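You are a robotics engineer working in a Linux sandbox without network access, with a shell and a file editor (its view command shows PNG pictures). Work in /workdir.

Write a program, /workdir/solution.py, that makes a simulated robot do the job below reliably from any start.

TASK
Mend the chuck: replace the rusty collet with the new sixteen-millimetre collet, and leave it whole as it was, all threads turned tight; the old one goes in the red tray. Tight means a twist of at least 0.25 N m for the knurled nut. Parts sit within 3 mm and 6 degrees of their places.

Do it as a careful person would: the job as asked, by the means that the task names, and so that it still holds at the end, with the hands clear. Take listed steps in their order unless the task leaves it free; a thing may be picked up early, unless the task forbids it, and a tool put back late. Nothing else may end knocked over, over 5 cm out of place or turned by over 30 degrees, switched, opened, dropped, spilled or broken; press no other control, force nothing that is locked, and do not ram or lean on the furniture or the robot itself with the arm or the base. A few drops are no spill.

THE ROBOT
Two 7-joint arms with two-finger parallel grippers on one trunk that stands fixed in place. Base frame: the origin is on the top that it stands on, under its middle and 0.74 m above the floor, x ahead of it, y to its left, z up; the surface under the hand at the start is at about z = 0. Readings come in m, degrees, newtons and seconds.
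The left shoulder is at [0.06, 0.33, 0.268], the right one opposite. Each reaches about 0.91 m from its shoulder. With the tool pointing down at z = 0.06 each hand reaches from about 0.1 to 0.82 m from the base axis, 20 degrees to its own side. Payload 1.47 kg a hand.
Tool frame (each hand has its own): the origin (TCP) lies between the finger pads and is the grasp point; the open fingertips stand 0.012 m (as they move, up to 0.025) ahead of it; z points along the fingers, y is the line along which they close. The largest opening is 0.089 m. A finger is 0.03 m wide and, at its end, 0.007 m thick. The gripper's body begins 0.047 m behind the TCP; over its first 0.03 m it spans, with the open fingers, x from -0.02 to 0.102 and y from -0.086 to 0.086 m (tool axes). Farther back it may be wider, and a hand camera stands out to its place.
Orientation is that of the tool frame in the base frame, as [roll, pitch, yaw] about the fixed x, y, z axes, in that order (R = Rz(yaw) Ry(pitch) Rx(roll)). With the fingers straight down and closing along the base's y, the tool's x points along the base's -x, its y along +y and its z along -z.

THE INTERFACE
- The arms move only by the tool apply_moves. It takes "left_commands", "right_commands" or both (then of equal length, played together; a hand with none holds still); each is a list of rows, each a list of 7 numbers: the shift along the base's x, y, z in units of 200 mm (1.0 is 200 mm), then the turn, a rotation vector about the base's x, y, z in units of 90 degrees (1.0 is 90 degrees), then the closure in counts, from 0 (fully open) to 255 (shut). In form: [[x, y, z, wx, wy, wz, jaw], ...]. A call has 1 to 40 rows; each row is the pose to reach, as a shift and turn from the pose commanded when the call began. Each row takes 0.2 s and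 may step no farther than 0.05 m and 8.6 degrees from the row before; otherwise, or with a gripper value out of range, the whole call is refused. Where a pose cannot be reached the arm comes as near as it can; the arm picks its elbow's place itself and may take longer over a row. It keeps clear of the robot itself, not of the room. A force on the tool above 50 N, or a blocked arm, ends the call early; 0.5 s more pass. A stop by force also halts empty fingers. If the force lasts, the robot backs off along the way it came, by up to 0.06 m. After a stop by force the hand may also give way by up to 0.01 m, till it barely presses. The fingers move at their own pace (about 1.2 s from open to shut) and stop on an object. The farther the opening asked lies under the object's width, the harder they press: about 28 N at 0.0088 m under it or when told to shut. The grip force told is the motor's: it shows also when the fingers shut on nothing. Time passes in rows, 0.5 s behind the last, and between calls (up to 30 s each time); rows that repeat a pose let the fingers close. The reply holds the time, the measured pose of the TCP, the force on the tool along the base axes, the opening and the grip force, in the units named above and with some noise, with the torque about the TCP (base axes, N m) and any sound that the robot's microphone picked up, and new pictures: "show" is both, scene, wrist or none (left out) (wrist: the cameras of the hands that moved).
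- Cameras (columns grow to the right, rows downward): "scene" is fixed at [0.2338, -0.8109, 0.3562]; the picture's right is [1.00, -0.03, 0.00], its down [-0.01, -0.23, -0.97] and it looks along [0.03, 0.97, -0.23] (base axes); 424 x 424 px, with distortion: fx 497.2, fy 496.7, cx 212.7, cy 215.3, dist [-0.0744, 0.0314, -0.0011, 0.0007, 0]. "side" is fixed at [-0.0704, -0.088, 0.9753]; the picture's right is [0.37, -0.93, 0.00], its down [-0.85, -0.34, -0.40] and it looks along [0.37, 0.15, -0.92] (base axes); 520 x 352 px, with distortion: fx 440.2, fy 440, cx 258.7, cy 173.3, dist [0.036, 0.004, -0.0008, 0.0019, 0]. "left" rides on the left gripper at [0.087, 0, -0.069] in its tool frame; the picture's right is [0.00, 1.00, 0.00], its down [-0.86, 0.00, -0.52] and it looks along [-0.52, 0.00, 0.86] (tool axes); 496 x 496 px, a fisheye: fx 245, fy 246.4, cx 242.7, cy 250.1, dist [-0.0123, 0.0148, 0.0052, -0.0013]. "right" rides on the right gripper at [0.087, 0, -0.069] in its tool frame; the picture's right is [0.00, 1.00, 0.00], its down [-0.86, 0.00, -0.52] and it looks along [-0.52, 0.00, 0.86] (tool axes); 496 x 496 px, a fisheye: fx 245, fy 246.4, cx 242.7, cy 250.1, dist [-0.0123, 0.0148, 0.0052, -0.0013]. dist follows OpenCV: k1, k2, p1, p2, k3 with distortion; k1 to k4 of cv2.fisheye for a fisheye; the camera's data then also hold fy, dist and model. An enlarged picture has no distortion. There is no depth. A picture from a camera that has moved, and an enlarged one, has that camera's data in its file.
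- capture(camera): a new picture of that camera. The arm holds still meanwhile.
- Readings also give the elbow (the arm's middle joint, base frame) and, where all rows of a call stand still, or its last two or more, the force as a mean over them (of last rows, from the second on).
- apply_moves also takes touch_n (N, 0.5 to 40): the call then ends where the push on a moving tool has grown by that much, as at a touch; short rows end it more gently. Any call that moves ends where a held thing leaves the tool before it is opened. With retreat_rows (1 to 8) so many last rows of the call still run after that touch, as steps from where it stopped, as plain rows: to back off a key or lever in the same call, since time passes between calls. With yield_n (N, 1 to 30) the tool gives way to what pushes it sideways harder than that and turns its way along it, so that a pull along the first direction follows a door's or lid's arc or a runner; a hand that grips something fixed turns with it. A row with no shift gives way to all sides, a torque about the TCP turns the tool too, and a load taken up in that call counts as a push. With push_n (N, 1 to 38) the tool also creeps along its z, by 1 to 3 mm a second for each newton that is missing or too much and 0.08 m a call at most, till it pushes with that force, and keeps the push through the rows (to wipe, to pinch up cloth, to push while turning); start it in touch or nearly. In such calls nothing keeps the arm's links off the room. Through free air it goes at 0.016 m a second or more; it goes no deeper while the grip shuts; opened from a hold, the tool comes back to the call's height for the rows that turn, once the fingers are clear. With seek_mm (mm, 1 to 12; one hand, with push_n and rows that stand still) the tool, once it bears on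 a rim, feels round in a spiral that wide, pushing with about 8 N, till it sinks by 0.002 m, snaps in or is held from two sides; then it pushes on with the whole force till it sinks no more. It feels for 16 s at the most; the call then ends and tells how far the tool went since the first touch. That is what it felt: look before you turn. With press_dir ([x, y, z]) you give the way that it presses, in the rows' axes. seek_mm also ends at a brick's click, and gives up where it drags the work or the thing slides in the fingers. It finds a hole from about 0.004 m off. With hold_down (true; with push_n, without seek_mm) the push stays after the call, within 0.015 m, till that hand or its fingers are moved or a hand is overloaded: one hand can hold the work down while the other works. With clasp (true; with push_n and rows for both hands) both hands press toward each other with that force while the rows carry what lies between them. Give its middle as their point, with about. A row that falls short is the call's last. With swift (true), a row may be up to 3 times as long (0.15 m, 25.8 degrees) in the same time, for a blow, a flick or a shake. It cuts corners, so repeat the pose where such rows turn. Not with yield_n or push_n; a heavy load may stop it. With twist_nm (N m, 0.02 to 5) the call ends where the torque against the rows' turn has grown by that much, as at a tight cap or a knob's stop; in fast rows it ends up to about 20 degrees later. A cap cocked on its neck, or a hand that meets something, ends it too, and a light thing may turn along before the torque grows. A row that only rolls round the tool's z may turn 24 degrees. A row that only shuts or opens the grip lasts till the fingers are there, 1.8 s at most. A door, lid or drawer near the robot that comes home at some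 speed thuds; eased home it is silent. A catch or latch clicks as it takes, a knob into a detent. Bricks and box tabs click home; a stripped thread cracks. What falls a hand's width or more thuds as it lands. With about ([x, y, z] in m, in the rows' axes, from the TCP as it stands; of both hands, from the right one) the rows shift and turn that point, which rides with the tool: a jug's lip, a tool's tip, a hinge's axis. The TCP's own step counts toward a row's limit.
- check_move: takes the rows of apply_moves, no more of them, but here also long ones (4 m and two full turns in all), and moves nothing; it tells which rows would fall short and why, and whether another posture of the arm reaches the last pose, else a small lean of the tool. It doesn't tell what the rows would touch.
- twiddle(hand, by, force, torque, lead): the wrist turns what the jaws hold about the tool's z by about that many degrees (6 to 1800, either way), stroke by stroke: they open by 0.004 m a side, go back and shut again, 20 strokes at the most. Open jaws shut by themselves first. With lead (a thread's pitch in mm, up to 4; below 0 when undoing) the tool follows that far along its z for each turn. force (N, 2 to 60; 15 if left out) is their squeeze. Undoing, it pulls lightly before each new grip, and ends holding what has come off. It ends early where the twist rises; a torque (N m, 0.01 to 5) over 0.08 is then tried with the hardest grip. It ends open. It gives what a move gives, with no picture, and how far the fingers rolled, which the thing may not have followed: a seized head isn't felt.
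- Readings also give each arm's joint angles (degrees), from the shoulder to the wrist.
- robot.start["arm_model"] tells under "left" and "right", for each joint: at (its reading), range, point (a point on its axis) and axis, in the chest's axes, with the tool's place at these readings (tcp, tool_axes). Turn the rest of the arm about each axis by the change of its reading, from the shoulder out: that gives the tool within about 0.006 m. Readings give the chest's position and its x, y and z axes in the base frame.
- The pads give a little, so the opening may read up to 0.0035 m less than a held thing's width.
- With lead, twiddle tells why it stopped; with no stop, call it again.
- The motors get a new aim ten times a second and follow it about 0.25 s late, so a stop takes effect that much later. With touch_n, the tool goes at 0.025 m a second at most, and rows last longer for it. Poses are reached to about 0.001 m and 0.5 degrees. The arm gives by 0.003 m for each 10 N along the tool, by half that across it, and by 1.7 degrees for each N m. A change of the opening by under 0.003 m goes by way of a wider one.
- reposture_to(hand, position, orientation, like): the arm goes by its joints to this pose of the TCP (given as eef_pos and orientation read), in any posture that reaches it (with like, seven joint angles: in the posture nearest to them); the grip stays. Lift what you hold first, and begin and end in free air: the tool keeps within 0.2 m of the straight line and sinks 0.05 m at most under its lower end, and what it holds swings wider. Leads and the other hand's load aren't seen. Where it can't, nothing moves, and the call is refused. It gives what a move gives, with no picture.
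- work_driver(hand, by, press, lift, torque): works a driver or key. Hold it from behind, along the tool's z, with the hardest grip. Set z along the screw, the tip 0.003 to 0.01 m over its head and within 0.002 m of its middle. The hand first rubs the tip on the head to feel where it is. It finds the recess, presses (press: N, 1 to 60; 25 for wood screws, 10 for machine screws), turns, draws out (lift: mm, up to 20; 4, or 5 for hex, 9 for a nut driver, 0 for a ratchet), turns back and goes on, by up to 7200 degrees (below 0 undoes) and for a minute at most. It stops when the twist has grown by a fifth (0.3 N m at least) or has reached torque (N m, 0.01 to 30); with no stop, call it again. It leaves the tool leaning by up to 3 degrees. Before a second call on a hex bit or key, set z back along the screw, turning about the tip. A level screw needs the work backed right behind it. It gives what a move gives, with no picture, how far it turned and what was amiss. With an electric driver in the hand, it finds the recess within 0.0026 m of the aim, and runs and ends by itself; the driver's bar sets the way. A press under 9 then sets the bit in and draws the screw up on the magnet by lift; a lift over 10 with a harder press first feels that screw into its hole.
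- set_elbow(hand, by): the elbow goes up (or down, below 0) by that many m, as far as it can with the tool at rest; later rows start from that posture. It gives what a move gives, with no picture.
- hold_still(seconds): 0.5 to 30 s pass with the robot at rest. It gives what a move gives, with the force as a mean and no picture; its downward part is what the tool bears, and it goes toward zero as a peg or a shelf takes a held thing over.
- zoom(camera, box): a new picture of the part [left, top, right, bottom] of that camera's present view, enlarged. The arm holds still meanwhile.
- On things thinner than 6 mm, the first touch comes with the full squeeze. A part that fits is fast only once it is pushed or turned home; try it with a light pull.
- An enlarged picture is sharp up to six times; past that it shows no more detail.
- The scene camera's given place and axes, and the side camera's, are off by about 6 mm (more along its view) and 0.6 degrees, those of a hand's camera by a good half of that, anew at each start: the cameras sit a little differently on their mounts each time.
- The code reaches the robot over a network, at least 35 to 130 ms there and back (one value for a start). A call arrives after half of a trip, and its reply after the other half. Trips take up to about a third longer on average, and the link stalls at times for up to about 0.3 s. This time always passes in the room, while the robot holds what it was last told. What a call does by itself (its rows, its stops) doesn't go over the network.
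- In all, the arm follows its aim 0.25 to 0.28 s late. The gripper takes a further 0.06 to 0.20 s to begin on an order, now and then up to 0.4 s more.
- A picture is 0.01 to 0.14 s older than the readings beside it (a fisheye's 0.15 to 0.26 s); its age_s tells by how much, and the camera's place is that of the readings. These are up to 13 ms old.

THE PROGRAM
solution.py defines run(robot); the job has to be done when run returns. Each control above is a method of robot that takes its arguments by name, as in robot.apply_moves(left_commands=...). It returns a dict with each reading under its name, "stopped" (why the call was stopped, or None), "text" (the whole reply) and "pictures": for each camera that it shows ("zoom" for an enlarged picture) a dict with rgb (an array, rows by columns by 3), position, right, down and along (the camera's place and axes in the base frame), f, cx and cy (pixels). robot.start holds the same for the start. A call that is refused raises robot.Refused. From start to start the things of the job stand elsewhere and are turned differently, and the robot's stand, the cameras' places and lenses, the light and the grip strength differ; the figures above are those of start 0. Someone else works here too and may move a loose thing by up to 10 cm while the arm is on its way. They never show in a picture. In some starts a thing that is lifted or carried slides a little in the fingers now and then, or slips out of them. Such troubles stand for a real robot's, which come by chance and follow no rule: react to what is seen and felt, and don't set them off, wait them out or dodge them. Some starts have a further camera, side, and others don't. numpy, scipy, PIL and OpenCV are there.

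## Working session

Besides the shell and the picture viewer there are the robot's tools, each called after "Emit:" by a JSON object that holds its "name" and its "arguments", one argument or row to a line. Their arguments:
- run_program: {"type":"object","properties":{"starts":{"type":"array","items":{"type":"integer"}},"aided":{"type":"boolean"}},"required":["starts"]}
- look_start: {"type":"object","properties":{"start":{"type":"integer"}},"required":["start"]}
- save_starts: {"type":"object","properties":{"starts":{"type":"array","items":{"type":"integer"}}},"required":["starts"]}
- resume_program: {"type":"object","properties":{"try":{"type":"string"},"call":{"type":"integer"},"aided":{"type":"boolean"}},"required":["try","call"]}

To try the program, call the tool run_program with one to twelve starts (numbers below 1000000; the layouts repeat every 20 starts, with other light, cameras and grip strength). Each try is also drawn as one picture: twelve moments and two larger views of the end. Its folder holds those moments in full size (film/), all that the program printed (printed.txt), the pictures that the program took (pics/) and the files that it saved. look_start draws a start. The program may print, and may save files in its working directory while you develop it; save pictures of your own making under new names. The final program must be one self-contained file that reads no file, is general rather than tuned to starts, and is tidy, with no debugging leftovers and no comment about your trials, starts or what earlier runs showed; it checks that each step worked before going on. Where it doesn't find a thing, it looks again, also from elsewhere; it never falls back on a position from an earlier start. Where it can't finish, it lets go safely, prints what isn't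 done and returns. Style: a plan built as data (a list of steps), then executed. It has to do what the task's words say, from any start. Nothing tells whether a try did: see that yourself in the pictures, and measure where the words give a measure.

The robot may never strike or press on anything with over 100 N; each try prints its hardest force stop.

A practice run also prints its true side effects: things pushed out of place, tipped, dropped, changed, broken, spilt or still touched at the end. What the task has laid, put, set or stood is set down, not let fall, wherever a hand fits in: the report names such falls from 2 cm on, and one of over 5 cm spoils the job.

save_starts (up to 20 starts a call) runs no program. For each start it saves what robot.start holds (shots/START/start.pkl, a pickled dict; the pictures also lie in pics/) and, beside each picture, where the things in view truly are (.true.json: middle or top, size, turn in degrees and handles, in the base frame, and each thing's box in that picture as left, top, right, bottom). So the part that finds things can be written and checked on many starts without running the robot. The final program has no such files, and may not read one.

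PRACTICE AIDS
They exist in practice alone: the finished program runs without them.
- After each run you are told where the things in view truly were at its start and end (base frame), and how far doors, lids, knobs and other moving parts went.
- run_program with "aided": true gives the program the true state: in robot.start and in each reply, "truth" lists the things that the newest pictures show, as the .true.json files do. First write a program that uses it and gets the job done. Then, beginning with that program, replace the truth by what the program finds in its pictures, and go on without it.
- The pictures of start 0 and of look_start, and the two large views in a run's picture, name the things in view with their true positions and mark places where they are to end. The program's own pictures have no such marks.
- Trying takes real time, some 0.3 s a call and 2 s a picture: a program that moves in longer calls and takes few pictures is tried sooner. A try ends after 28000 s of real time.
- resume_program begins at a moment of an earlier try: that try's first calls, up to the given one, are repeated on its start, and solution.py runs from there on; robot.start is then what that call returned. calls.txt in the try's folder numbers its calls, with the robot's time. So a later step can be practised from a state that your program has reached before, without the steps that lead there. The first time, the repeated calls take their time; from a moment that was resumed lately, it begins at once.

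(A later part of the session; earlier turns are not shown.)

```bash
cd /workdir; cat src/e_bench.py src/z_dev.py build.sh dev/lib.py
```

```text
# ---------------------------------------------------------------- what stands in the way

NUT_HOME, NUT_LOOSE, COLLET_HOME, SOCKET_RIM = 0.083, 0.087, 0.0715, 0.0755    # heights of their middles
TRAY_FLOOR, CLUTTER_TOP = 0.004, 0.05
MAST_POSTS = (((0.0, 0.0), 0.045, 0.1), ((0.05, 0.0), 0.035, 0.11), ((-0.01, 0.0), 0.03, 1.0))
CHUCK_POSTS = ((0.078, 0.018), (0.04, 0.042))       # radius and top of its plate and flange


def prism_distance(aside, above):
    """The distance from an upright prism, given how far a point is beside it and over it."""
    return np.hypot(np.maximum(aside, 0), np.maximum(above, 0)) + np.minimum(np.maximum(aside, above), 0)


def beside_box(points, placed, half):
    along, across = ((points - placed.point) @ unit(placed.yaw + turn) for turn in (0, 90))
    return prism_distance(np.abs(along) - half[0], np.abs(across) - half[1])


def signed_distance(taken):
    return CELL * (ndimage.distance_transform_edt(~taken) - ndimage.distance_transform_edt(taken))


def read_plan(plan, points):
    return ndimage.map_coordinates(plan, ((points - GRID[0, 0])[:, :2] / CELL).T, order=1, mode="nearest")


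class Bench:
    """Where the things on the table were last seen."""

    def __init__(self, columns):
        self.posts = [*MAST_POSTS, *((column, 0.068, 0.4) for column in columns)]
        self.chuck = self.leaflet = self.tray = None
        self.taken = np.full(GRID.shape[:2], 0.5, np.float32)    # 0 bare table, 1 not, 0.5 never seen
        self.clutter = np.ones(GRID.shape[:2])

    def hide_known(self, view):
        for point, radius, top in self.posts:
            view.hide(post_corners(point, radius, min(top, 0.3)))
        if self.leaflet:
            view.hide(leaflet_corners(self.leaflet), 5)

    def remember(self, view):
        seen = view.sample(view.open, GRID + 0.02 * UP) > 0.99
        self.taken[seen] = view.sample(view.taken, GRID + 0.02 * UP)[seen]

    def mind_clutter(self, except_at):
        """Count what is not bare table as low clutter, but for the things at these places."""
        taken = cv2.morphologyEx(np.uint8(self.taken > 0.6), cv2.MORPH_OPEN, np.ones((5, 5))) > 0
        for point, radius in [(self.chuck, 0.09), *except_at]:
            taken &= np.linalg.norm(GRID - level(point), axis=-1) > radius
        self.clutter = signed_distance(taken)

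    def clearance(self, centres, radii, at_chuck=False):
        """How far some balls stay from the things of known shape, and from the clutter."""
        posts = self.posts + [(self.chuck, *post) for post in CHUCK_POSTS + ((0.026, 0.101),) * (not at_chuck)]
        heights = centres[:, 2]
        distances = [prism_distance(apart(centres.T, point) - radius, heights - top) for point, radius, top in posts]
        if self.leaflet:
            depth = (centres - self.leaflet.point) @ unit(self.leaflet.yaw + 90) + LEAFLET_HALF[1]
            before = (LEAFLET_SLOPE * heights - depth) / np.hypot(1, LEAFLET_SLOPE)
            whole = prism_distance(beside_box(centres, self.leaflet, LEAFLET_HALF), heights - LEAFLET_TOP)
            distances.append(np.maximum(whole, before) - 0.008)
        clutter = prism_distance(read_plan(self.clutter, centres), heights - CLUTTER_TOP)
        return (np.min(distances, axis=0) - radii).min(), (clutter - radii).min()

    def bare_spots(self, away_from):
        """Places with bare table all round, the roomy ones near the chuck first."""
        points = GRID[::8, ::8].reshape(-1, 3)
        room = np.minimum(read_plan(signed_distance(ndimage.median_filter(self.taken, 7) > 0.4), points), 0.085)
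        room = np.minimum(room, beside_box(points, self.tray, TRAY_HALF))
        room = np.minimum(room, beside_box(points, self.leaflet, LEAFLET_HALF) if self.leaflet else 1)
        for point in away_from:
            room = np.minimum(room, apart(points.T, point) - 0.05)
        merit = room - 0.25 * apart(points.T, self.chuck)
        order = np.argsort(-merit)
        return points[order[room[order] > 0.05]]



# ---- development only
import pickle, traceback
np.set_printoptions(suppress=True, precision=4, linewidth=200)
LOG = []; JOB = []; NAMES = {"nut": "knurled nut", "new collet": "sixteen-millimetre collet", "rusty collet": "rusty collet"}
def note(tag, *args):
    job = JOB[0]; truth = {t["name"]: t for t in job.link.reply.get("truth") or []}
    text = []
    for a in args:
        if isinstance(a, View): continue
        if isinstance(a, Fit):
            text.append(f"{a.middle} ax {np.round(a.axis, 2)} s {a.score:.2f}")
            t = truth.get(NAMES.get(args[0]))
            if t: text.append(f"err {np.round((a.middle - t['centre']) * 1e3, 1)} tilt {t['tilt']}")
        else: text.append(str(np.round(a, 4)) if isinstance(a, float) else str(a))
    with open("notes.txt", "a") as f: print(job.link.reply["time"], job.arm.side[0], tag, *text, file=f)
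    views = [a for a in args if isinstance(a, View)]
    if views:
        LOG.append(dict(tag=tag, time=job.link.reply["time"], name=args[0], fit=tuple(args[1]), pic=views[0].picture, position=views[0].position,
                        truth=truth, tcp=job.arm.read("eef_pos"), axes=job.arm.axes(), white=job.eyes[job.arm].white))
        pickle.dump(LOG, open("log.pkl", "wb"))
_init = Job.__init__
def _new(self, robot):
    _init(self, robot); JOB.append(self)
Job.__init__ = _new
_call = Link.call
def _logged(self, control, **kw):
    r = _call(self, control, **kw)
    if control in ("apply_moves", "reposture_to") and r["stopped"] and "as much as was asked" not in r["stopped"]: note("STOP", r["stopped"])
    if control == "apply_moves":
        extra = [l for l in r["text"].split("\n") if l and not l.startswith(("left_", "right_", "chest", "time")) and "stopped" not in l and "allow" not in l]
        if extra: note("TEXT", extra)
    return r
Link.call = _logged
_print = print
def print(*a, **k):
    if "file" not in k: note("PRINT", *a)
    _print(*a, **k)
_run = run
def run(robot):
    try: _run(robot)
    except Exception:
        note("CRASH", traceback.format_exc()); _print("CRASH", traceback.format_exc()[-300:])
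cd /workdir; cat src/a_head.py src/b_arm.py src/c_view.py src/d_find.py src/e_bench.py src/f_job.py src/z_dev.py > solution.py; python3 -c "import solution"
import sys,os,json,pickle,glob,numpy as np,cv2
os.chdir('/workdir')
def load(*parts):
    g={}
    exec(compile(''.join(open(f'src/{p}.py').read() for p in parts),'core','exec'),g)
    return g
def pic(path):
    d=json.load(open(path[:-4]+'.json')); d=d.get('camera',d) if isinstance(d.get('camera'),dict) else d
    d={k:(np.array(v) if isinstance(v,list) else v) for k,v in d.items()}
    d['rgb']=cv2.imread(path)[...,::-1].copy(); return d
def draw(G,view,shape,fit,size=480,text='',gamma=0.7):
    im=(255*(view.picture['rgb'][...,::-1]/255.)**gamma).astype('u1').copy()
    P,_=G['edges_of'](shape,fit.foot,fit.axis,view.position)
    for p in view.project(P): cv2.circle(im,tuple(int(v) for v in np.clip(p*16,-1e5,1e5)),16,(0,255,0),-1,cv2.LINE_AA,4)
    im=cv2.resize(im,(size,size),interpolation=cv2.INTER_AREA)
    cv2.putText(im,text,(3,14),0,0.45,(0,255,255),1)
    return im
def sheet(ims,cols,out='view/a.png'):
    ims=list(ims)
    while len(ims)%cols: ims.append(np.zeros_like(ims[0]))
    cv2.imwrite(out,np.vstack([np.hstack(ims[i:i+cols]) for i in range(0,len(ims),cols)]))
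np.set_printoptions(suppress=True,precision=4,linewidth=200)
```

```bash
cd /workdir; cat src/f_job.py
```

```text
# ---------------------------------------------------------------- the job

PITCH, STROKE, TIGHT = 0.0015, 270, 0.38     # of the thread; one turn of the wrist; N m aimed for
LIFT = 0.045                                 # from a grip up to where the hand looks
CARRY = 0.102                                # height of a carried part's foot over the chuck
GOOD_FIT = 0.42


def rest_height(part):
    """The height of a standing part's middle."""
    return -part.profile[0][1]


def width(part):
    return 2 * max(radius for radius, _ in part.profile)


class Eye:
    """The camera on one hand."""

    def __init__(self, arm):
        self.arm = arm
        self.lens = View(arm.link.reply["pictures"][arm.side])
        self.lens_from = arm.read("eef_pos"), arm.axes()
        self.error = None        # of its mounting, in the tool frame
        self.white = None        # the table's colour

    def shift(self):
        return 0.0 if self.error is None else self.arm.axes() @ self.error

    def overview(self):
        arm = self.arm
        view = Overview(arm.link.call("capture", camera=arm.side)["pictures"][arm.side], self.shift(), self.white)
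        self.white = view.white
        for side in (-1, 1):
            finger = [(x, side * (arm.gap() / 2 + y), z) for x in (-0.016, 0.016)
                      for y, z in ((0, 0.025), (0.012, 0.025), (0, -0.04), (0.03, -0.04))]
            view.hide(arm.read("eef_pos") + np.array(finger) @ arm.axes().T)
        return view

    def close_up(self, point, size):
        """An enlarged picture of a square this wide round a point."""
        arm, (origin, axes) = self.arm, self.lens_from
        point = origin + axes @ arm.axes().T @ (point - arm.read("eef_pos"))
        side = len(self.lens.tone)
        half = np.clip(self.lens.pixels_per_metre(point) * size / 2, side / 12, side / 3)
        middle = np.clip(self.lens.project(point), half, side - 1 - half)
        box = [int(v) for v in (*(middle - half), *(middle + half))]
        return View(arm.link.call("zoom", camera=arm.side, box=box)["pictures"]["zoom"], self.shift())


class Job:
    """The steps of the repair and the checks on them."""

    def __init__(self, robot):
        self.link = Link(robot)
        self.arms = self.right, self.left = Arm(self.link, "right"), Arm(self.link, "left")
        self.eyes = {arm: Eye(arm) for arm in self.arms}
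        self.bench = Bench([arm.base for arm in self.arms])
        self.arm = self.right        # the one at work
        self.held = None             # the part in its fingers
        self.seen = {}               # where each part was last seen or left

    # ------------------------------------------------------------ getting about

    def lookout(self, arm, outward):
        return Pose(arm.base + 0.33 * unit(outward) + 0.42 * UP, outward, 0.0)

    def travel(self, goal, arm=None):
        """Go to a pose over the table by the lowest way that is clear."""
        arm = arm or self.arm
        start = arm.pose()
        for height in (0.0, 0.15, 0.18, 0.22, 0.28, 0.35):
            stations = start.at(max(start.point[2], height)), goal.at(max(goal.point[2], height))
            way = arm.between(*stations, 0.02)
            centres, radii = (np.concatenate(part) for part in zip(*(pose.balls(arm.opening or arm.gap()) for pose in way)))
            if self.held and arm is self.arm:
                centres = np.vstack([centres, [pose.point - self.held.grip * UP for pose in way]])
                radii = np.r_[radii, [0.02] * len(way)]
            if min(self.bench.clearance(centres, radii, apart(start.point, goal.point) < 0.01)) > 0.004:
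                break
        arm.move(*stations, goal, stride=0.025 if self.held else 0.04)

    def take_over(self, arm, places):
        """Let an arm work at these places, with the other one parked out of its way."""
        other = self.left if arm is self.right else self.right
        here = other.pose()
        if here.point[2] < 0.4 or min(apart(here.point, place) for place in places) < 0.2:
            inward = other.outward(self.bench.chuck)
            parks = [self.lookout(other, inward - other.sign * turn) for turn in range(20, 91, 5)]
            self.travel(next((park for park in parks if min(apart(park.point, place) for place in places) > 0.22),
                             parks[-1]), other)
        self.arm = arm

    def grips(self, arm, part, middle, lean):
        """Merits and poses for gripping an upright part, the best first."""
        at_chuck, options = apart(middle, self.bench.chuck) < 0.01, []
        point = middle + (part.grip + 0.013 * np.sin(np.radians(lean))) * UP
        for turn in range(-45, 46, 15) if lean else range(-120, 121, 15):
            pose = Pose(point, arm.outward(point) + turn, lean)
            balls = zip(pose.balls(part.opening), pose.shifted(LIFT * UP).balls(WIDEST))
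            firm, clutter = self.bench.clearance(*map(np.concatenate, balls), at_chuck)
            if firm > 0.004:
                options.append((min(firm, 0.025) + min(clutter, 0.015) - 4e-5 * abs(turn) - 4e-4 * lean, pose))
        for merit, pose in sorted(options, key=lambda option: -option[0]):
            if arm.posture(pose) is not None and arm.posture(pose.shifted(LIFT * UP)) is not None:
                yield merit, pose

    def choose_grips(self, part, middles, arms=None):
        """The arm and its poses for holding a part upright at each of these places."""
        choices = []
        for arm in arms or self.arms:
            far = max(apart(middle, arm.base) for middle in middles)
            for lean in (0, 10, 18, 26, 32):
                best = [next(self.grips(arm, part, middle, lean), None) for middle in middles]
                if all(best):
                    merit = min(merit for merit, _ in best) - 0.1 * max(far - 0.5, 0) + 0.008 * (arm is self.arm)
                    choices.append((merit, arm, [pose for _, pose in best]))
        if not choices:
            raise Trouble(f"no hand gets at the {part.name}")
        _, arm, poses = max(choices, key=lambda choice: choice[0])
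        self.take_over(arm, middles)
        return poses

    def over_chuck(self):
        """Bring the empty hand to where it looks into the chuck, and take a picture."""
        middle = level(self.bench.chuck, NUT_HOME)
        if apart(self.arm.pose().point, middle) < 0.01:
            pose = self.arm.pose()._replace(point=middle)
        else:
            pose, = self.choose_grips(NUT, [middle])
        self.arm.opening = WIDEST
        self.travel(pose.at(0.147))
        return self.eyes[self.arm].close_up(middle, 0.095)

    # ------------------------------------------------------------ looking

    def look_round(self, arm):
        """A picture of the table, from which the tray and the clutter are noted."""
        view = self.eyes[arm].overview()
        self.bench.tray = find_tray([view]) or self.bench.tray
        self.bench.hide_known(view)
        self.bench.remember(view)
        return view

    def spot(self, arm, part):
        """The fit of a loose part if it shows from where this hand is."""
        eye, view = self.eyes[arm], self.look_round(arm)
        view.hide(post_corners(self.bench.chuck, 0.03, 0.1))
        view.taken *= 1 - cv2.dilate(np.maximum(view.blue, view.red), np.ones((7, 7)))
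        quality = {NUT: "black", OLD_COLLET: "rust", NEW_COLLET: "taken"}[part]
        for place in find_blobs([view], quality, rest_height(part), width(part) / 2)[:5]:
            guess = level(place, rest_height(part))
            close_up = eye.close_up(guess, 0.11)
            fit = fit_part(close_up, part, guess, 0.024)
            note("spot", part.name, fit, close_up)
            if fit.score > GOOD_FIT and self.is_part(close_up, fit, part, eye):
                return fit
        return None

    def is_part(self, view, fit, part, eye):
        return part is NUT or (is_rusty(view, fit, eye.white) == (part is OLD_COLLET) and bore_of(view, fit) == 16)

    def search(self, part):
        """Find a loose part, looking from one place after another."""
        near = self.seen.get(part, self.bench.chuck)
        first = min(self.arms, key=lambda arm: apart(near, arm.base) - 0.15 * (arm is self.arm))
        for arm in sorted(self.arms, key=lambda arm: arm is not first):
            inward = arm.outward(self.bench.chuck) * arm.sign
            aimed = np.clip(arm.outward(near) * arm.sign, inward - 50, inward + 10)
            for outward in (aimed, inward - 50, inward + 10):
                pose = self.lookout(arm, outward * arm.sign)
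                self.take_over(arm, [pose.point])
                arm.opening = WIDEST
                self.travel(pose)
                fit = self.spot(arm, part)
                if fit:
                    self.seen[part] = fit.middle
                    return fit
        raise Trouble(f"the {part.name} is nowhere to be seen")

    def calibrate(self, arm, part, height):
        """Measure the chuck's axis and the camera's mounting error by looking from several sides."""
        eye, middle = self.eyes[arm], level(self.bench.chuck, height)
        self.take_over(arm, [middle])
        arm.opening = WIDEST
        for lean, spread in ((0, 100), (10, 60), (20, 45)):
            poses = [Pose(level(middle, height + 0.064), arm.outward(middle) + turn, lean) for turn in (spread, 0, -spread)]
            if all(arm.posture(pose) is not None for pose in poses):
                break
        equations, measured = [], []
        for pose in poses:
            self.travel(pose)
            view = eye.close_up(middle, 0.095)
            fit = fit_freely(view, part, middle, 0.018)
            note("calibrate", part.name, fit, view)
            if fit.score < 0.3:
                raise Trouble(f"the {part.name} is not on the chuck")
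            equations.append(np.c_[np.eye(3)[:, :2], -arm.axes()])
            measured.append(fit.middle - height * UP)
        equations, measured = np.vstack(equations), np.hstack(measured)
        solution = np.linalg.lstsq(equations, measured, rcond=None)[0]
        note("calibrated", solution, np.abs(equations @ solution - measured).max())
        if np.abs(equations @ solution - measured).max() > 0.0015:
            raise Trouble("the pictures of the chuck disagree")
        self.bench.chuck, eye.error = level(solution), solution[2:]

    # ------------------------------------------------------------ holding

    def close_on(self, part):
        gap = self.arm.set_fingers(0.0)
        note("gap", gap, self.arm.read("gripper_force"), self.arm.read("ft_force"))
        if abs(gap - width(part)) > 0.004:
            raise Trouble(f"the fingers closed to {gap:.3f} m, not on the {part.name}")

    def descend(self, pose, opening):
        """Lower the open hand round a part, giving up at a touch."""
        arm = self.arm
        arm.opening = opening
        arm.move(pose.at(arm.pose().point[2]))
        if arm.feel(pose.point[2] - arm.pose().point[2], 4):
            raise Trouble("the fingers met something on the way down")
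        arm.settle(pose)

    def pick(self, part, pose):
        """Look closely at an upright part, and grip it."""
        arm, eye = self.arm, self.eyes[self.arm]
        middle = pose.point - (part.grip + 0.013 * np.sin(np.radians(pose.lean))) * UP
        arm.opening = WIDEST
        self.travel(pose.shifted(LIFT * UP))
        view = eye.close_up(middle, 0.1)
        fit = fit_part(view, part, middle, 0.018)
        note("pick", part.name, fit, view)
        if fit.score < GOOD_FIT or not self.is_part(view, fit, part, eye):
            raise Trouble(f"the {part.name} is no longer where it was")
        self.descend(pose.shifted(fit.middle - middle), part.opening)
        self.close_on(part)
        self.held = part

    def look_in_hand(self):
        """The fit of the part between the fingers."""
        arm, part = self.arm, self.held
        pose, (x, y, z) = arm.pose(), arm.axes().T
        guess = pose.point - (part.grip + 0.013 * np.sin(np.radians(pose.lean))) * UP
        view = self.eyes[arm].close_up(guess, 0.085)
        axes = Rotation.from_rotvec(np.outer(range(-12, 13, 2), y), degrees=True).apply(UP)
        fit = fit_part(view, part, guess, 0.011, np.array([x, z]), axes)
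        note("in hand", part.name, fit, view, guess)
        return fit

    def carry(self, pose, foot):
        """Take the held part to over a pose, with its foot this high."""
        height = foot + rest_height(self.held) + self.held.grip
        here = self.arm.pose()
        self.arm.move(here.at(max(here.point[2], height)), stride=0.02)
        self.travel(pose.at(height))
        if abs(self.arm.gap() - width(self.held)) > 0.004:
            raise Trouble(f"the {self.held.name} has left the fingers")

    def lower(self, pose, slack):
        """Lower the held part till it bears; tells how far over the pose that was."""
        arm = self.arm
        arm.move(pose.at(min(arm.pose().point[2], pose.point[2] + slack)), stride=0.02)
        touched = arm.feel(pose.point[2] - 0.006 - arm.pose().point[2], 4)
        note("lower", touched, arm.pose().point - pose.point, arm.read("ft_force"))
        return arm.pose().point[2] - pose.point[2] if touched else -np.inf

    def release(self):
        arm = self.arm
        arm.set_fingers(max(self.held.opening if self.held else 0, min(arm.gap() + 0.016, WIDEST)))
        self.held = None
        arm.move(arm.pose().shifted(LIFT * UP), stride=0.02)

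    def set_aside(self):
        """Stand the held part on bare table."""
        arm, part = self.arm, self.held
        others = [place for other, place in self.seen.items() if other is not part]
        for place in self.bench.bare_spots(others)[:200]:
            middle = level(place, rest_height(part))
            merit, pose = next(self.grips(arm, part, middle, round(arm.pose().lean / 2) * 2), (0, None))
            if merit > 0.028:
                break
        else:
            raise Trouble(f"there is no room for the {part.name}")
        self.take_over(arm, [middle])
        self.carry(pose, CARRY)
        if abs(self.lower(pose, 0.02)) > 0.005:
            raise Trouble(f"the {part.name} did not reach the table")
        self.release()
        self.seen[part] = middle

    def put_on_chuck(self, pose):
        """Lower the held part into its place on the chuck."""
        arm, part = self.arm, self.held
        self.carry(pose, CARRY if part is NUT else SOCKET_RIM + 0.012)
        arm.settle(pose.at(arm.pose().point[2]))
        self.look_in_hand()
        if abs(self.lower(pose, 0.05)) > 0.003:
            raise Trouble(f"the {part.name} did not go into its place")
        self.release()
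        self.seen.pop(part)

    # ------------------------------------------------------------ the thread

    def turning_arm(self):
        """Put an arm to work that can turn the nut through whole strokes."""
        point = level(self.bench.chuck, NUT_HOME + NUT.grip)
        for arm in sorted(self.arms, key=lambda arm: arm is not self.arm):
            poses = [Pose(point + rise * UP, arm.outward(point) + turn, 0) for turn in (-STROKE / 2, STROKE / 2) for rise in (0, 0.05)]
            if all(arm.posture(pose) is not None for pose in poses):
                self.take_over(arm, [point])
                return arm
        raise Trouble("no hand can turn the nut")

    def stroke_start(self, height, way):
        point = level(self.bench.chuck, height + NUT.grip)
        return Pose(point, self.arm.outward(point) - way * STROKE / 2, 0)

    def regrip(self, height, way, turned):
        """Let the nut go, turn the hand back and grip it again."""
        self.arm.set_fingers(NUT.opening)
        self.arm.roll(-turned)
        self.arm.settle(self.stroke_start(height, way))
        self.close_on(NUT)

    # ------------------------------------------------------------ the steps

    def survey(self):
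        for arm in self.arms:
            rise = 0.38 - arm.read("eef_pos")[2]
            if rise > 0:
                arm.play([(z * UP, np.zeros(3)) for z in np.linspace(0, rise, int(rise / 0.04) + 2)[1:]])
        bench = self.bench
        for left, right in ((-15, 30), (-35, 15), (0, 55)):
            self.left.reposture(self.lookout(self.left, left))
            self.right.reposture(self.lookout(self.right, right))
            views = [self.eyes[arm].overview() for arm in self.arms]
            bench.leaflet = bench.leaflet or find_leaflet(views)
            bench.tray = bench.tray or find_tray(views)
            for view in views[::-1]:
                bench.hide_known(view)
                bench.remember(view)
            for place in find_chuck(views)[:3] if bench.chuck is None else ():
                arm = min(self.arms, key=lambda arm: apart(arm.pose().point, place))
                view = self.eyes[arm].close_up(level(place, NUT_HOME), 0.11)
                fit = fit_part(view, NUT, level(place, NUT_HOME), 0.02)
                note("chuck", "nut", fit, view)
                if fit.score > GOOD_FIT:
                    bench.chuck = level(fit.middle)
                    break
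            if bench.chuck is not None and bench.tray and bench.leaflet:
                break
        if bench.chuck is None or not bench.tray:
            raise Trouble("the chuck or the tray is nowhere to be seen")
        bench.mind_clutter([])
        self.search(NEW_COLLET)

    def take_nut_off(self):
        arm = self.turning_arm()
        if self.eyes[arm].error is None:
            self.calibrate(arm, NUT, NUT_HOME)
        height = NUT_HOME
        self.travel(self.stroke_start(height, 1).shifted(LIFT * UP))
        self.descend(self.stroke_start(height, 1), NUT.opening)
        self.close_on(NUT)
        for stroke in range(9):
            rise = min(PITCH * STROKE / 360, NUT_LOOSE - height)
            arm.roll(STROKE, rise)
            note("stroke", arm.read("ft_force"), arm.read("moment")[2], arm.link.reply["stopped"])
            height += rise
            if stroke >= 4 and not arm.feel(0.006, 6):
                break
            self.regrip(height, 1, STROKE)
        else:
            raise Trouble("the nut does not come off its thread")
        self.held = NUT
        self.set_aside()

    def chuck_is_open(self):
        view = self.over_chuck()
        fit = fit_part(view, OLD_COLLET, level(self.bench.chuck, COLLET_HOME), 0.008)
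        note("open", OLD_COLLET.name, fit, view)
        return fit.score > GOOD_FIT and is_rusty(view, fit, self.eyes[self.arm].white)

    def tray_place(self):
        return level(self.bench.tray.point, TRAY_FLOOR + rest_height(OLD_COLLET))

    def scrap_old_collet(self):
        self.bench.mind_clutter([(self.bench.tray.point, 0.1)])
        grip, drop = self.choose_grips(OLD_COLLET, [level(self.bench.chuck, COLLET_HOME), self.tray_place()])
        self.arm.opening = OLD_COLLET.opening
        self.travel(grip.shifted(LIFT * UP))
        self.descend(grip, OLD_COLLET.opening)
        self.close_on(OLD_COLLET)
        self.held = OLD_COLLET
        self.carry(drop, SOCKET_RIM + 0.012)
        self.look_in_hand()
        note("tray", self.bench.tray, find_tray([self.eyes[self.arm].overview()]))
        if abs(self.lower(drop, 0.035)) > 0.006:
            raise Trouble("the rusty collet did not reach the tray's floor")
        self.release()

    def old_collet_in_tray(self):
        view = self.eyes[self.arm].close_up(self.tray_place(), 0.1)
        fit = fit_part(view, OLD_COLLET, self.tray_place(), 0.015)
        note("in tray", OLD_COLLET.name, fit, view)
        return True

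    def bring_to_chuck(self, part, height, on_chuck, its_height):
        middle = self.search(part).middle
        self.bench.mind_clutter([(middle, width(part) / 2 + 0.015)])
        grip, place = self.choose_grips(part, [middle, level(self.bench.chuck, height)])
        if self.eyes[self.arm].error is None:
            self.calibrate(self.arm, on_chuck, its_height)
        self.pick(part, grip)
        self.put_on_chuck(place._replace(point=level(self.bench.chuck, place.point[2])))

    def seat_new_collet(self):
        self.bring_to_chuck(NEW_COLLET, COLLET_HOME, SOCKET, SOCKET_RIM)

    def new_collet_seated(self):
        view, home = self.over_chuck(), level(self.bench.chuck, COLLET_HOME)
        fit = fit_freely(view, NEW_COLLET, home, 0.006)
        note("seated", NEW_COLLET.name, fit, view)
        return fit.score > GOOD_FIT and np.linalg.norm(fit.middle - home) < 0.003

    def put_nut_on(self):
        self.bring_to_chuck(NUT, NUT_LOOSE, NEW_COLLET, COLLET_HOME)

    def nut_at(self, height, slack):
        view, home = self.over_chuck(), level(self.bench.chuck, height)
        fit = fit_freely(view, NUT, home, 0.006)
        note("nut at", NUT.name, fit, view)
        return fit.score > GOOD_FIT and np.linalg.norm(fit.middle - home) < slack

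    def nut_is_on(self):
        return self.nut_at(NUT_LOOSE, 0.003)

    def screw_nut_tight(self):
        arm, height = self.turning_arm(), NUT_LOOSE
        self.travel(self.stroke_start(height, -1).shifted(LIFT * UP))
        self.descend(self.stroke_start(height, -1), NUT.opening)
        self.close_on(NUT)
        for stroke in range(10):
            heading, rise = arm.pose().heading, -min(PITCH * STROKE / 360, height - NUT_HOME + 0.0003)
            stopped = arm.roll(-STROKE, rise, 22.5 if stroke < 3 else 9, twist_nm=0.12)
            turned = -((heading - arm.pose().heading + 20) % 360 - 20)
            note("stroke", turned, arm.read("ft_force"), arm.read("moment")[2], stopped)
            height -= rise * turned / STROKE
            if stopped:
                while turned > -STROKE and abs(arm.read("moment")[2]) < TIGHT:
                    arm.roll(-3)
                    turned -= 3
                    note("twist", arm.read("moment")[2])
                if abs(arm.read("moment")[2]) >= TIGHT:
                    return self.release()
            self.regrip(height, -1, turned)
        raise Trouble("the nut does not get tight")

    def nut_is_home(self):
        return self.nut_at(NUT_HOME, 0.002)

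    def withdraw(self):
        self.travel(self.lookout(self.arm, self.arm.outward(self.bench.chuck) - 20 * self.arm.sign))

    def let_go(self):
        """Get out of a trouble with empty hands."""
        if self.held and abs(self.arm.gap() - width(self.held)) < 0.004:
            self.set_aside()
        elif self.arm.pose().point[2] < 0.2:
            self.release()


Step = namedtuple("Step", "what act check")

PLAN = (
    Step("find the chuck, the tray and the new collet", Job.survey, None),
    Step("unscrew the nut and set it aside", Job.take_nut_off, Job.chuck_is_open),
    Step("put the rusty collet in the red tray", Job.scrap_old_collet, Job.old_collet_in_tray),
    Step("seat the new collet in the chuck", Job.seat_new_collet, Job.new_collet_seated),
    Step("put the nut on its thread", Job.put_nut_on, Job.nut_is_on),
    Step("turn the nut tight", Job.screw_nut_tight, Job.nut_is_home),
    Step("take the hands clear", Job.withdraw, None),
)


def carry_out(job, step, attempts=2):
    """Do a step until its check holds; tells whether it did."""
    for _ in range(attempts):
        try:
            note("step", step.what)
            step.act(job)
            if step.check is None or step.check(job):
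                return True
            print(f"Could not {step.what}: it does not look right.")
        except Trouble as trouble:
            print(f"Could not {step.what}: {trouble}.")
            try:
                job.let_go()
            except Trouble as worse:
                print(f"Could not let go: {worse}.")
    return False


def run(robot):
    job = Job(robot)
    for number, step in enumerate(PLAN):
        if not carry_out(job, step):
            print("Not done: " + "; ".join(step.what for step in PLAN[number:]) + ".")
            return
    print("The chuck is mended.")
```

Emit:
{"name": "run_program", "arguments": {
  "starts": [0,2,3,4,5,6,7,8,9,10],
  "aided": true
}}

```text
start 0: the program ran to its end; ended at 212 s after 138 calls; force stops 0; side effects: none; picture: runs/015_start0/film.png
truly, at the start (base frame, m): sixteen-millimetre collet middle [0.418, -0.244, 0.021], turned -34.0 degrees; knurled nut middle [0.305, -0.11, 0.083], turned -90.0 degrees; rusty collet middle [0.305, -0.11, 0.072], turned -90.0 degrees; red tray top [0.184, 0.197, 0.004], turned -114.0 degrees; collet leaflet middle [0.536, 0.068, 0.133], turned -106.0 degrees; four-millimetre collet middle [0.29, -0.263, 0.029], turned -115.0 degrees; ten-millimetre collet middle [0.267, -0.312, 0.029], turned -98.0 degrees; collet block middle [0.263, -0.31, 0.01], turned -115.0 degrees; scrap tray middle [0.184, 0.197, 0.016], turned -114.0 degrees
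truly, at the end (base frame, m): sixteen-millimetre collet middle [0.305, -0.11, 0.072], turned -4.0 degrees; knurled nut middle [0.308, -0.108, 0.09], turned 47.0 degrees; rusty collet middle [0.188, 0.202, 0.025], turned -58.0 degrees; red tray top [0.184, 0.197, 0.004], turned -114.0 degrees; four-millimetre collet middle [0.29, -0.263, 0.029], turned -115.0 degrees; ten-millimetre collet middle [0.267, -0.312, 0.029], turned -98.0 degrees; collet block middle [0.263, -0.31, 0.01], turned -115.0 degrees; scrap tray middle [0.184, 0.197, 0.016], turned -114.0 degrees
Could not put the nut on its thread: it does not look right.
Could not put the nut on its thread: the nut is nowhere to be seen.
Not done: put the nut on its thread; turn the nut tight; take the hands clear.

start 2: the program ran to its end; ended at 258 s after 149 calls; force stops 0; side effects: none; picture: runs/015_start2/film.png
truly, at the start (base frame, m): sixteen-millimetre collet middle [0.372, -0.211, 0.021], turned -146.0 degrees; knurled nut middle [0.305, -0.11, 0.083], turned -90.0 degrees; rusty collet middle [0.305, -0.11, 0.072], turned -90.0 degrees; red tray top [0.305, 0.181, 0.004], turned -105.0 degrees; scrap tray middle [0.305, 0.181, 0.016], turned -105.0 degrees; four-millimetre collet middle [0.271, -0.266, 0.029], turned -103.0 degrees; collet leaflet middle [0.604, -0.133, 0.133], turned -104.0 degrees; ten-millimetre collet middle [0.258, -0.319, 0.029], turned -86.0 degrees; collet block middle [0.255, -0.318, 0.01], turned -103.0 degrees
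truly, at the end (base frame, m): sixteen-millimetre collet middle [0.304, -0.11, 0.072], turned -63.0 degrees; knurled nut middle [0.305, -0.11, 0.082], turned 27.0 degrees; rusty collet middle [0.303, 0.181, 0.025], turned -68.0 degrees; red tray top [0.305, 0.181, 0.004], turned -105.0 degrees; four-millimetre collet middle [0.271, -0.266, 0.029], turned -103.0 degrees; collet leaflet middle [0.604, -0.133, 0.133], turned -104.0 degrees; ten-millimetre collet middle [0.258, -0.319, 0.029], turned -86.0 degrees; collet block middle [0.255, -0.318, 0.01], turned -103.0 degrees
The chuck is mended.

start 3: the program ran to its end; ended at 243 s after 137 calls; force stops 0; side effects: none; picture: runs/015_start3/film.png
truly, at the start (base frame, m): sixteen-millimetre collet middle [0.37, -0.264, 0.021], turned 97.0 degrees; knurled nut middle [0.305, -0.11, 0.083], turned -90.0 degrees; rusty collet middle [0.305, -0.11, 0.072], turned -90.0 degrees; red tray top [0.291, 0.152, 0.004], turned -113.0 degrees; collet leaflet middle [0.583, 0.03, 0.133], turned -79.0 degrees; ten-millimetre collet middle [0.206, -0.293, 0.029], turned -55.0 degrees; scrap tray middle [0.291, 0.152, 0.016], turned -113.0 degrees; four-millimetre collet middle [0.189, -0.242, 0.029], turned -72.0 degrees; collet block middle [0.202, -0.294, 0.01], turned -72.0 degrees
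truly, at the end (base frame, m): sixteen-millimetre collet middle [0.305, -0.109, 0.072], turned 126.0 degrees; knurled nut middle [0.305, -0.11, 0.082], turned 29.0 degrees; rusty collet middle [0.286, 0.158, 0.025], turned -68.0 degrees; red tray top [0.291, 0.152, 0.004], turned -113.0 degrees; four-millimetre collet middle [0.189, -0.242, 0.029], turned -72.0 degrees; ten-millimetre collet middle [0.206, -0.293, 0.029], turned -55.0 degrees
The chuck is mended.

start 4: the program ran to its end; ended at 276 s after 150 calls; force stops 0; side effects: none; picture: runs/015_start4/film.png
truly, at the start (base frame, m): sixteen-millimetre collet middle [0.197, -0.4, 0.021], turned 55.0 degrees; knurled nut middle [0.305, -0.11, 0.083], turned -90.0 degrees; rusty collet middle [0.305, -0.11, 0.072], turned -90.0 degrees; red tray top [0.198, 0.15, 0.004], turned -104.0 degrees; collet leaflet middle [0.566, -0.047, 0.133], turned -91.0 degrees; four-millimetre collet middle [0.417, -0.218, 0.029], turned -90.0 degrees; ten-millimetre collet middle [0.417, -0.272, 0.029], turned -73.0 degrees; scrap tray middle [0.198, 0.15, 0.016], turned -104.0 degrees; collet block middle [0.413, -0.272, 0.01], turned -90.0 degrees
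truly, at the end (base frame, m): sixteen-millimetre collet middle [0.305, -0.111, 0.072], turned 123.0 degrees; knurled nut middle [0.305, -0.11, 0.082], turned 30.0 degrees; rusty collet middle [0.201, 0.154, 0.025], turned -60.0 degrees; red tray top [0.198, 0.15, 0.004], turned -104.0 degrees; four-millimetre collet middle [0.417, -0.218, 0.029], turned -90.0 degrees; ten-millimetre collet middle [0.417, -0.272, 0.029], turned -73.0 degrees; collet block middle [0.413, -0.272, 0.01], turned -90.0 degrees; collet leaflet middle [0.566, -0.047, 0.133], turned -91.0 degrees
The chuck is mended.

start 5: the program ran to its end; ended at 269 s after 146 calls; force stops 0; side effects: none; picture: runs/015_start5/film.png
truly, at the start (base frame, m): sixteen-millimetre collet middle [0.372, -0.219, 0.021], turned -20.0 degrees; knurled nut middle [0.305, -0.11, 0.083], turned -90.0 degrees; rusty collet middle [0.305, -0.11, 0.072], turned -90.0 degrees; red tray top [0.324, 0.296, 0.004], turned -84.0 degrees; ten-millimetre collet middle [0.197, -0.257, 0.029], turned -63.0 degrees; four-millimetre collet middle [0.188, -0.204, 0.029], turned -80.0 degrees; collet leaflet middle [0.596, -0.022, 0.133], turned -84.0 degrees; scrap tray middle [0.324, 0.296, 0.016], turned -84.0 degrees; collet block middle [0.193, -0.258, 0.01], turned -80.0 degrees
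truly, at the end (base frame, m): sixteen-millimetre collet middle [0.305, -0.11, 0.072], turned 49.0 degrees; knurled nut middle [0.305, -0.11, 0.082], turned 17.0 degrees; rusty collet middle [0.328, 0.273, 0.025], turned -41.0 degrees; red tray top [0.324, 0.296, 0.004], turned -84.0 degrees; scrap tray middle [0.324, 0.296, 0.016], turned -84.0 degrees; ten-millimetre collet middle [0.197, -0.257, 0.029], turned -63.0 degrees; four-millimetre collet middle [0.188, -0.204, 0.029], turned -80.0 degrees; collet leaflet middle [0.596, -0.022, 0.133], turned -84.0 degrees; collet block middle [0.193, -0.258, 0.01], turned -80.0 degrees
The chuck is mended.

start 6: the program ran to its end; ended at 219 s after 131 calls; force stops 0; side effects: none; picture: runs/015_start6/film.png
truly, at the start (base frame, m): sixteen-millimetre collet middle [0.161, -0.137, 0.021], turned -47.0 degrees; knurled nut middle [0.305, -0.11, 0.083], turned -90.0 degrees; rusty collet middle [0.305, -0.11, 0.072], turned -90.0 degrees; red tray top [0.199, 0.216, 0.004], turned -64.0 degrees; collet leaflet middle [0.534, 0.082, 0.133], turned -75.0 degrees; four-millimetre collet middle [0.366, -0.27, 0.029], turned -60.0 degrees; ten-millimetre collet middle [0.393, -0.317, 0.029], turned -43.0 degrees; collet block middle [0.389, -0.319, 0.01], turned -60.0 degrees; scrap tray middle [0.199, 0.216, 0.016], turned -64.0 degrees
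truly, at the end (base frame, m): sixteen-millimetre collet middle [0.304, -0.11, 0.072], turned -62.0 degrees; knurled nut middle [0.339, 0.035, 0.014], turned -96.0 degrees; rusty collet middle [0.199, 0.217, 0.025], turned -59.0 degrees; red tray top [0.199, 0.216, 0.004], turned -64.0 degrees; collet leaflet middle [0.534, 0.082, 0.133], turned -75.0 degrees; scrap tray middle [0.199, 0.216, 0.016], turned -64.0 degrees; four-millimetre collet middle [0.366, -0.27, 0.029], turned -60.0 degrees; ten-millimetre collet middle [0.393, -0.317, 0.029], turned -43.0 degrees; collet block middle [0.389, -0.319, 0.01], turned -60.0 degrees
Could not seat the new collet in the chuck: the right arm was stopped: stopped in row 6 (right hand): the held thing left the tool; the commanded pose is now the measured one.
Could not put the nut on its thread: the right arm was stopped: stopped in row 11 (right hand): the held thing left the tool; the commanded pose is now the measured one.
Could not put the nut on its thread: the nut is no longer where it was.
Not done: put the nut on its thread; turn the nut tight; take the hands clear.

start 7: the program ran to its end; ended at 188 s after 126 calls; force stops 0; side effects: none; picture: runs/015_start7/film.png
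truly, at the start (base frame, m): sixteen-millimetre collet middle [0.26, -0.06, 0.021], turned 82.0 degrees; knurled nut middle [0.255, -0.16, 0.083], turned -90.0 degrees; rusty collet middle [0.255, -0.16, 0.072], turned -90.0 degrees; red tray top [0.222, 0.242, 0.004], turned -54.0 degrees; collet leaflet middle [0.518, -0.013, 0.133], turned -95.0 degrees; ten-millimetre collet middle [0.282, -0.352, 0.029], turned -86.0 degrees; four-millimetre collet middle [0.294, -0.299, 0.029], turned -103.0 degrees; collet block middle [0.278, -0.351, 0.01], turned -103.0 degrees
truly, at the end (base frame, m): sixteen-millimetre collet middle [0.175, -0.147, 0.014], turned 175.0 degrees; knurled nut middle [0.41, -0.315, 0.014], turned 24.0 degrees; rusty collet middle [0.216, 0.246, 0.025], turned -60.0 degrees; red tray top [0.222, 0.242, 0.004], turned -54.0 degrees; four-millimetre collet middle [0.294, -0.299, 0.029], turned -103.0 degrees; collet leaflet middle [0.518, -0.013, 0.133], turned -95.0 degrees; ten-millimetre collet middle [0.282, -0.352, 0.029], turned -86.0 degrees; collet block middle [0.278, -0.351, 0.01], turned -103.0 degrees
Could not seat the new collet in the chuck: the right arm was stopped: stopped in row 1 (right hand): the held thing left the tool; the commanded pose is now the measured one.
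Could not seat the new collet in the chuck: the new collet is nowhere to be seen.
Not done: seat the new collet in the chuck; put the nut on its thread; turn the nut tight; take the hands clear.

start 8: the program ran to its end; ended at 164 s after 78 calls; force stops 0; side effects: ch nut is still touched; picture: runs/015_start8/film.png
truly, at the start (base frame, m): sixteen-millimetre collet middle [0.05, -0.209, 0.021], turned 44.0 degrees; knurled nut middle [0.209, 0.06, 0.083], turned -135.0 degrees; rusty collet middle [0.209, 0.06, 0.072], turned -135.0 degrees; red tray top [0.378, 0.389, 0.004], turned -130.0 degrees; collet leaflet middle [0.522, 0.037, 0.133], turned -125.0 degrees; scrap tray middle [0.378, 0.389, 0.016], turned -130.0 degrees; four-millimetre collet middle [0.192, -0.065, 0.029], turned -110.0 degrees
truly, at the end (base frame, m): sixteen-millimetre collet middle [0.05, -0.209, 0.021], turned 44.0 degrees; knurled nut middle [0.091, 0.155, 0.137], turned 164.0 degrees; rusty collet middle [0.209, 0.06, 0.072], turned -135.0 degrees; red tray top [0.378, 0.389, 0.004], turned -130.0 degrees; four-millimetre collet middle [0.192, -0.065, 0.029], turned -110.0 degrees; ten-millimetre collet middle [0.173, -0.116, 0.029], turned -93.0 degrees; collet block middle [0.17, -0.114, 0.01], turned -110.0 degrees; scrap tray middle [0.378, 0.389, 0.016], turned -130.0 degrees; collet leaflet middle [0.522, 0.037, 0.133], turned -125.0 degrees
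Could not unscrew the nut and set it aside: the right arm fell short.
Could not let go: the right arm fell short.
Could not unscrew the nut and set it aside: the right arm fell short.
Could not let go: the right arm fell short.
Not done: unscrew the nut and set it aside; put the rusty collet in the red tray; seat the new collet in the chuck; put the nut on its thread; turn the nut tight; take the hands clear.

start 9: the program ran to its end; ended at 227 s after 123 calls; force stops 0; side effects: none; picture: runs/015_start9/film.png
truly, at the start (base frame, m): sixteen-millimetre collet middle [0.242, -0.295, 0.021], turned -84.0 degrees; knurled nut middle [0.255, -0.01, 0.083], turned -90.0 degrees; rusty collet middle [0.255, -0.01, 0.072], turned -90.0 degrees; red tray top [0.356, 0.336, 0.004], turned -58.0 degrees; four-millimetre collet middle [0.371, -0.139, 0.029], turned -116.0 degrees; ten-millimetre collet middle [0.347, -0.187, 0.029], turned -99.0 degrees; collet leaflet middle [0.555, -0.034, 0.133], turned -85.0 degrees; collet block middle [0.344, -0.186, 0.01], turned -116.0 degrees; scrap tray middle [0.356, 0.336, 0.016], turned -58.0 degrees
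truly, at the end (base frame, m): sixteen-millimetre collet middle [0.254, -0.01, 0.072], turned -36.0 degrees; knurled nut middle [0.173, -0.159, 0.014], turned 22.0 degrees; rusty collet middle [0.355, 0.339, 0.025], turned -29.0 degrees; red tray top [0.356, 0.336, 0.004], turned -58.0 degrees; ten-millimetre collet middle [0.347, -0.187, 0.029], turned -99.0 degrees; collet block middle [0.344, -0.186, 0.01], turned -116.0 degrees; four-millimetre collet middle [0.371, -0.139, 0.029], turned -116.0 degrees; collet leaflet middle [0.555, -0.034, 0.133], turned -85.0 degrees
Could not put the nut on its thread: the nut is no longer where it was.
Could not put the nut on its thread: the nut did not go into its place.
Not done: put the nut on its thread; turn the nut tight; take the hands clear.

start 10: the program ran to its end; ended at 229 s after 142 calls; force stops 0; side effects: none; picture: runs/015_start10/film.png
truly, at the start (base frame, m): sixteen-millimetre collet middle [0.39, -0.062, 0.021], turned -61.0 degrees; knurled nut middle [0.305, -0.01, 0.083], turned -90.0 degrees; rusty collet middle [0.305, -0.01, 0.072], turned -90.0 degrees; red tray top [0.226, 0.406, 0.004], turned -125.0 degrees; four-millimetre collet middle [0.332, -0.136, 0.029], turned -104.0 degrees; collet leaflet middle [0.547, 0.087, 0.133], turned -89.0 degrees; ten-millimetre collet middle [0.319, -0.189, 0.029], turned -87.0 degrees; collet block middle [0.315, -0.188, 0.01], turned -104.0 degrees; scrap tray middle [0.226, 0.406, 0.016], turned -125.0 degrees
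truly, at the end (base frame, m): sixteen-millimetre collet middle [0.305, -0.009, 0.072], turned -39.0 degrees; knurled nut middle [0.3, 0.165, 0.014], turned 52.0 degrees; rusty collet middle [0.232, 0.404, 0.025], turned -14.0 degrees; red tray top [0.226, 0.406, 0.004], turned -125.0 degrees; collet leaflet middle [0.547, 0.087, 0.133], turned -89.0 degrees; four-millimetre collet middle [0.332, -0.136, 0.029], turned -104.0 degrees; ten-millimetre collet middle [0.319, -0.189, 0.029], turned -87.0 degrees; collet block middle [0.315, -0.188, 0.01], turned -104.0 degrees
Could not seat the new collet in the chuck: it does not look right.
Could not seat the new collet in the chuck: the new collet is nowhere to be seen.
Not done: seat the new collet in the chuck; put the nut on its thread; turn the nut tight; take the hands clear.
```

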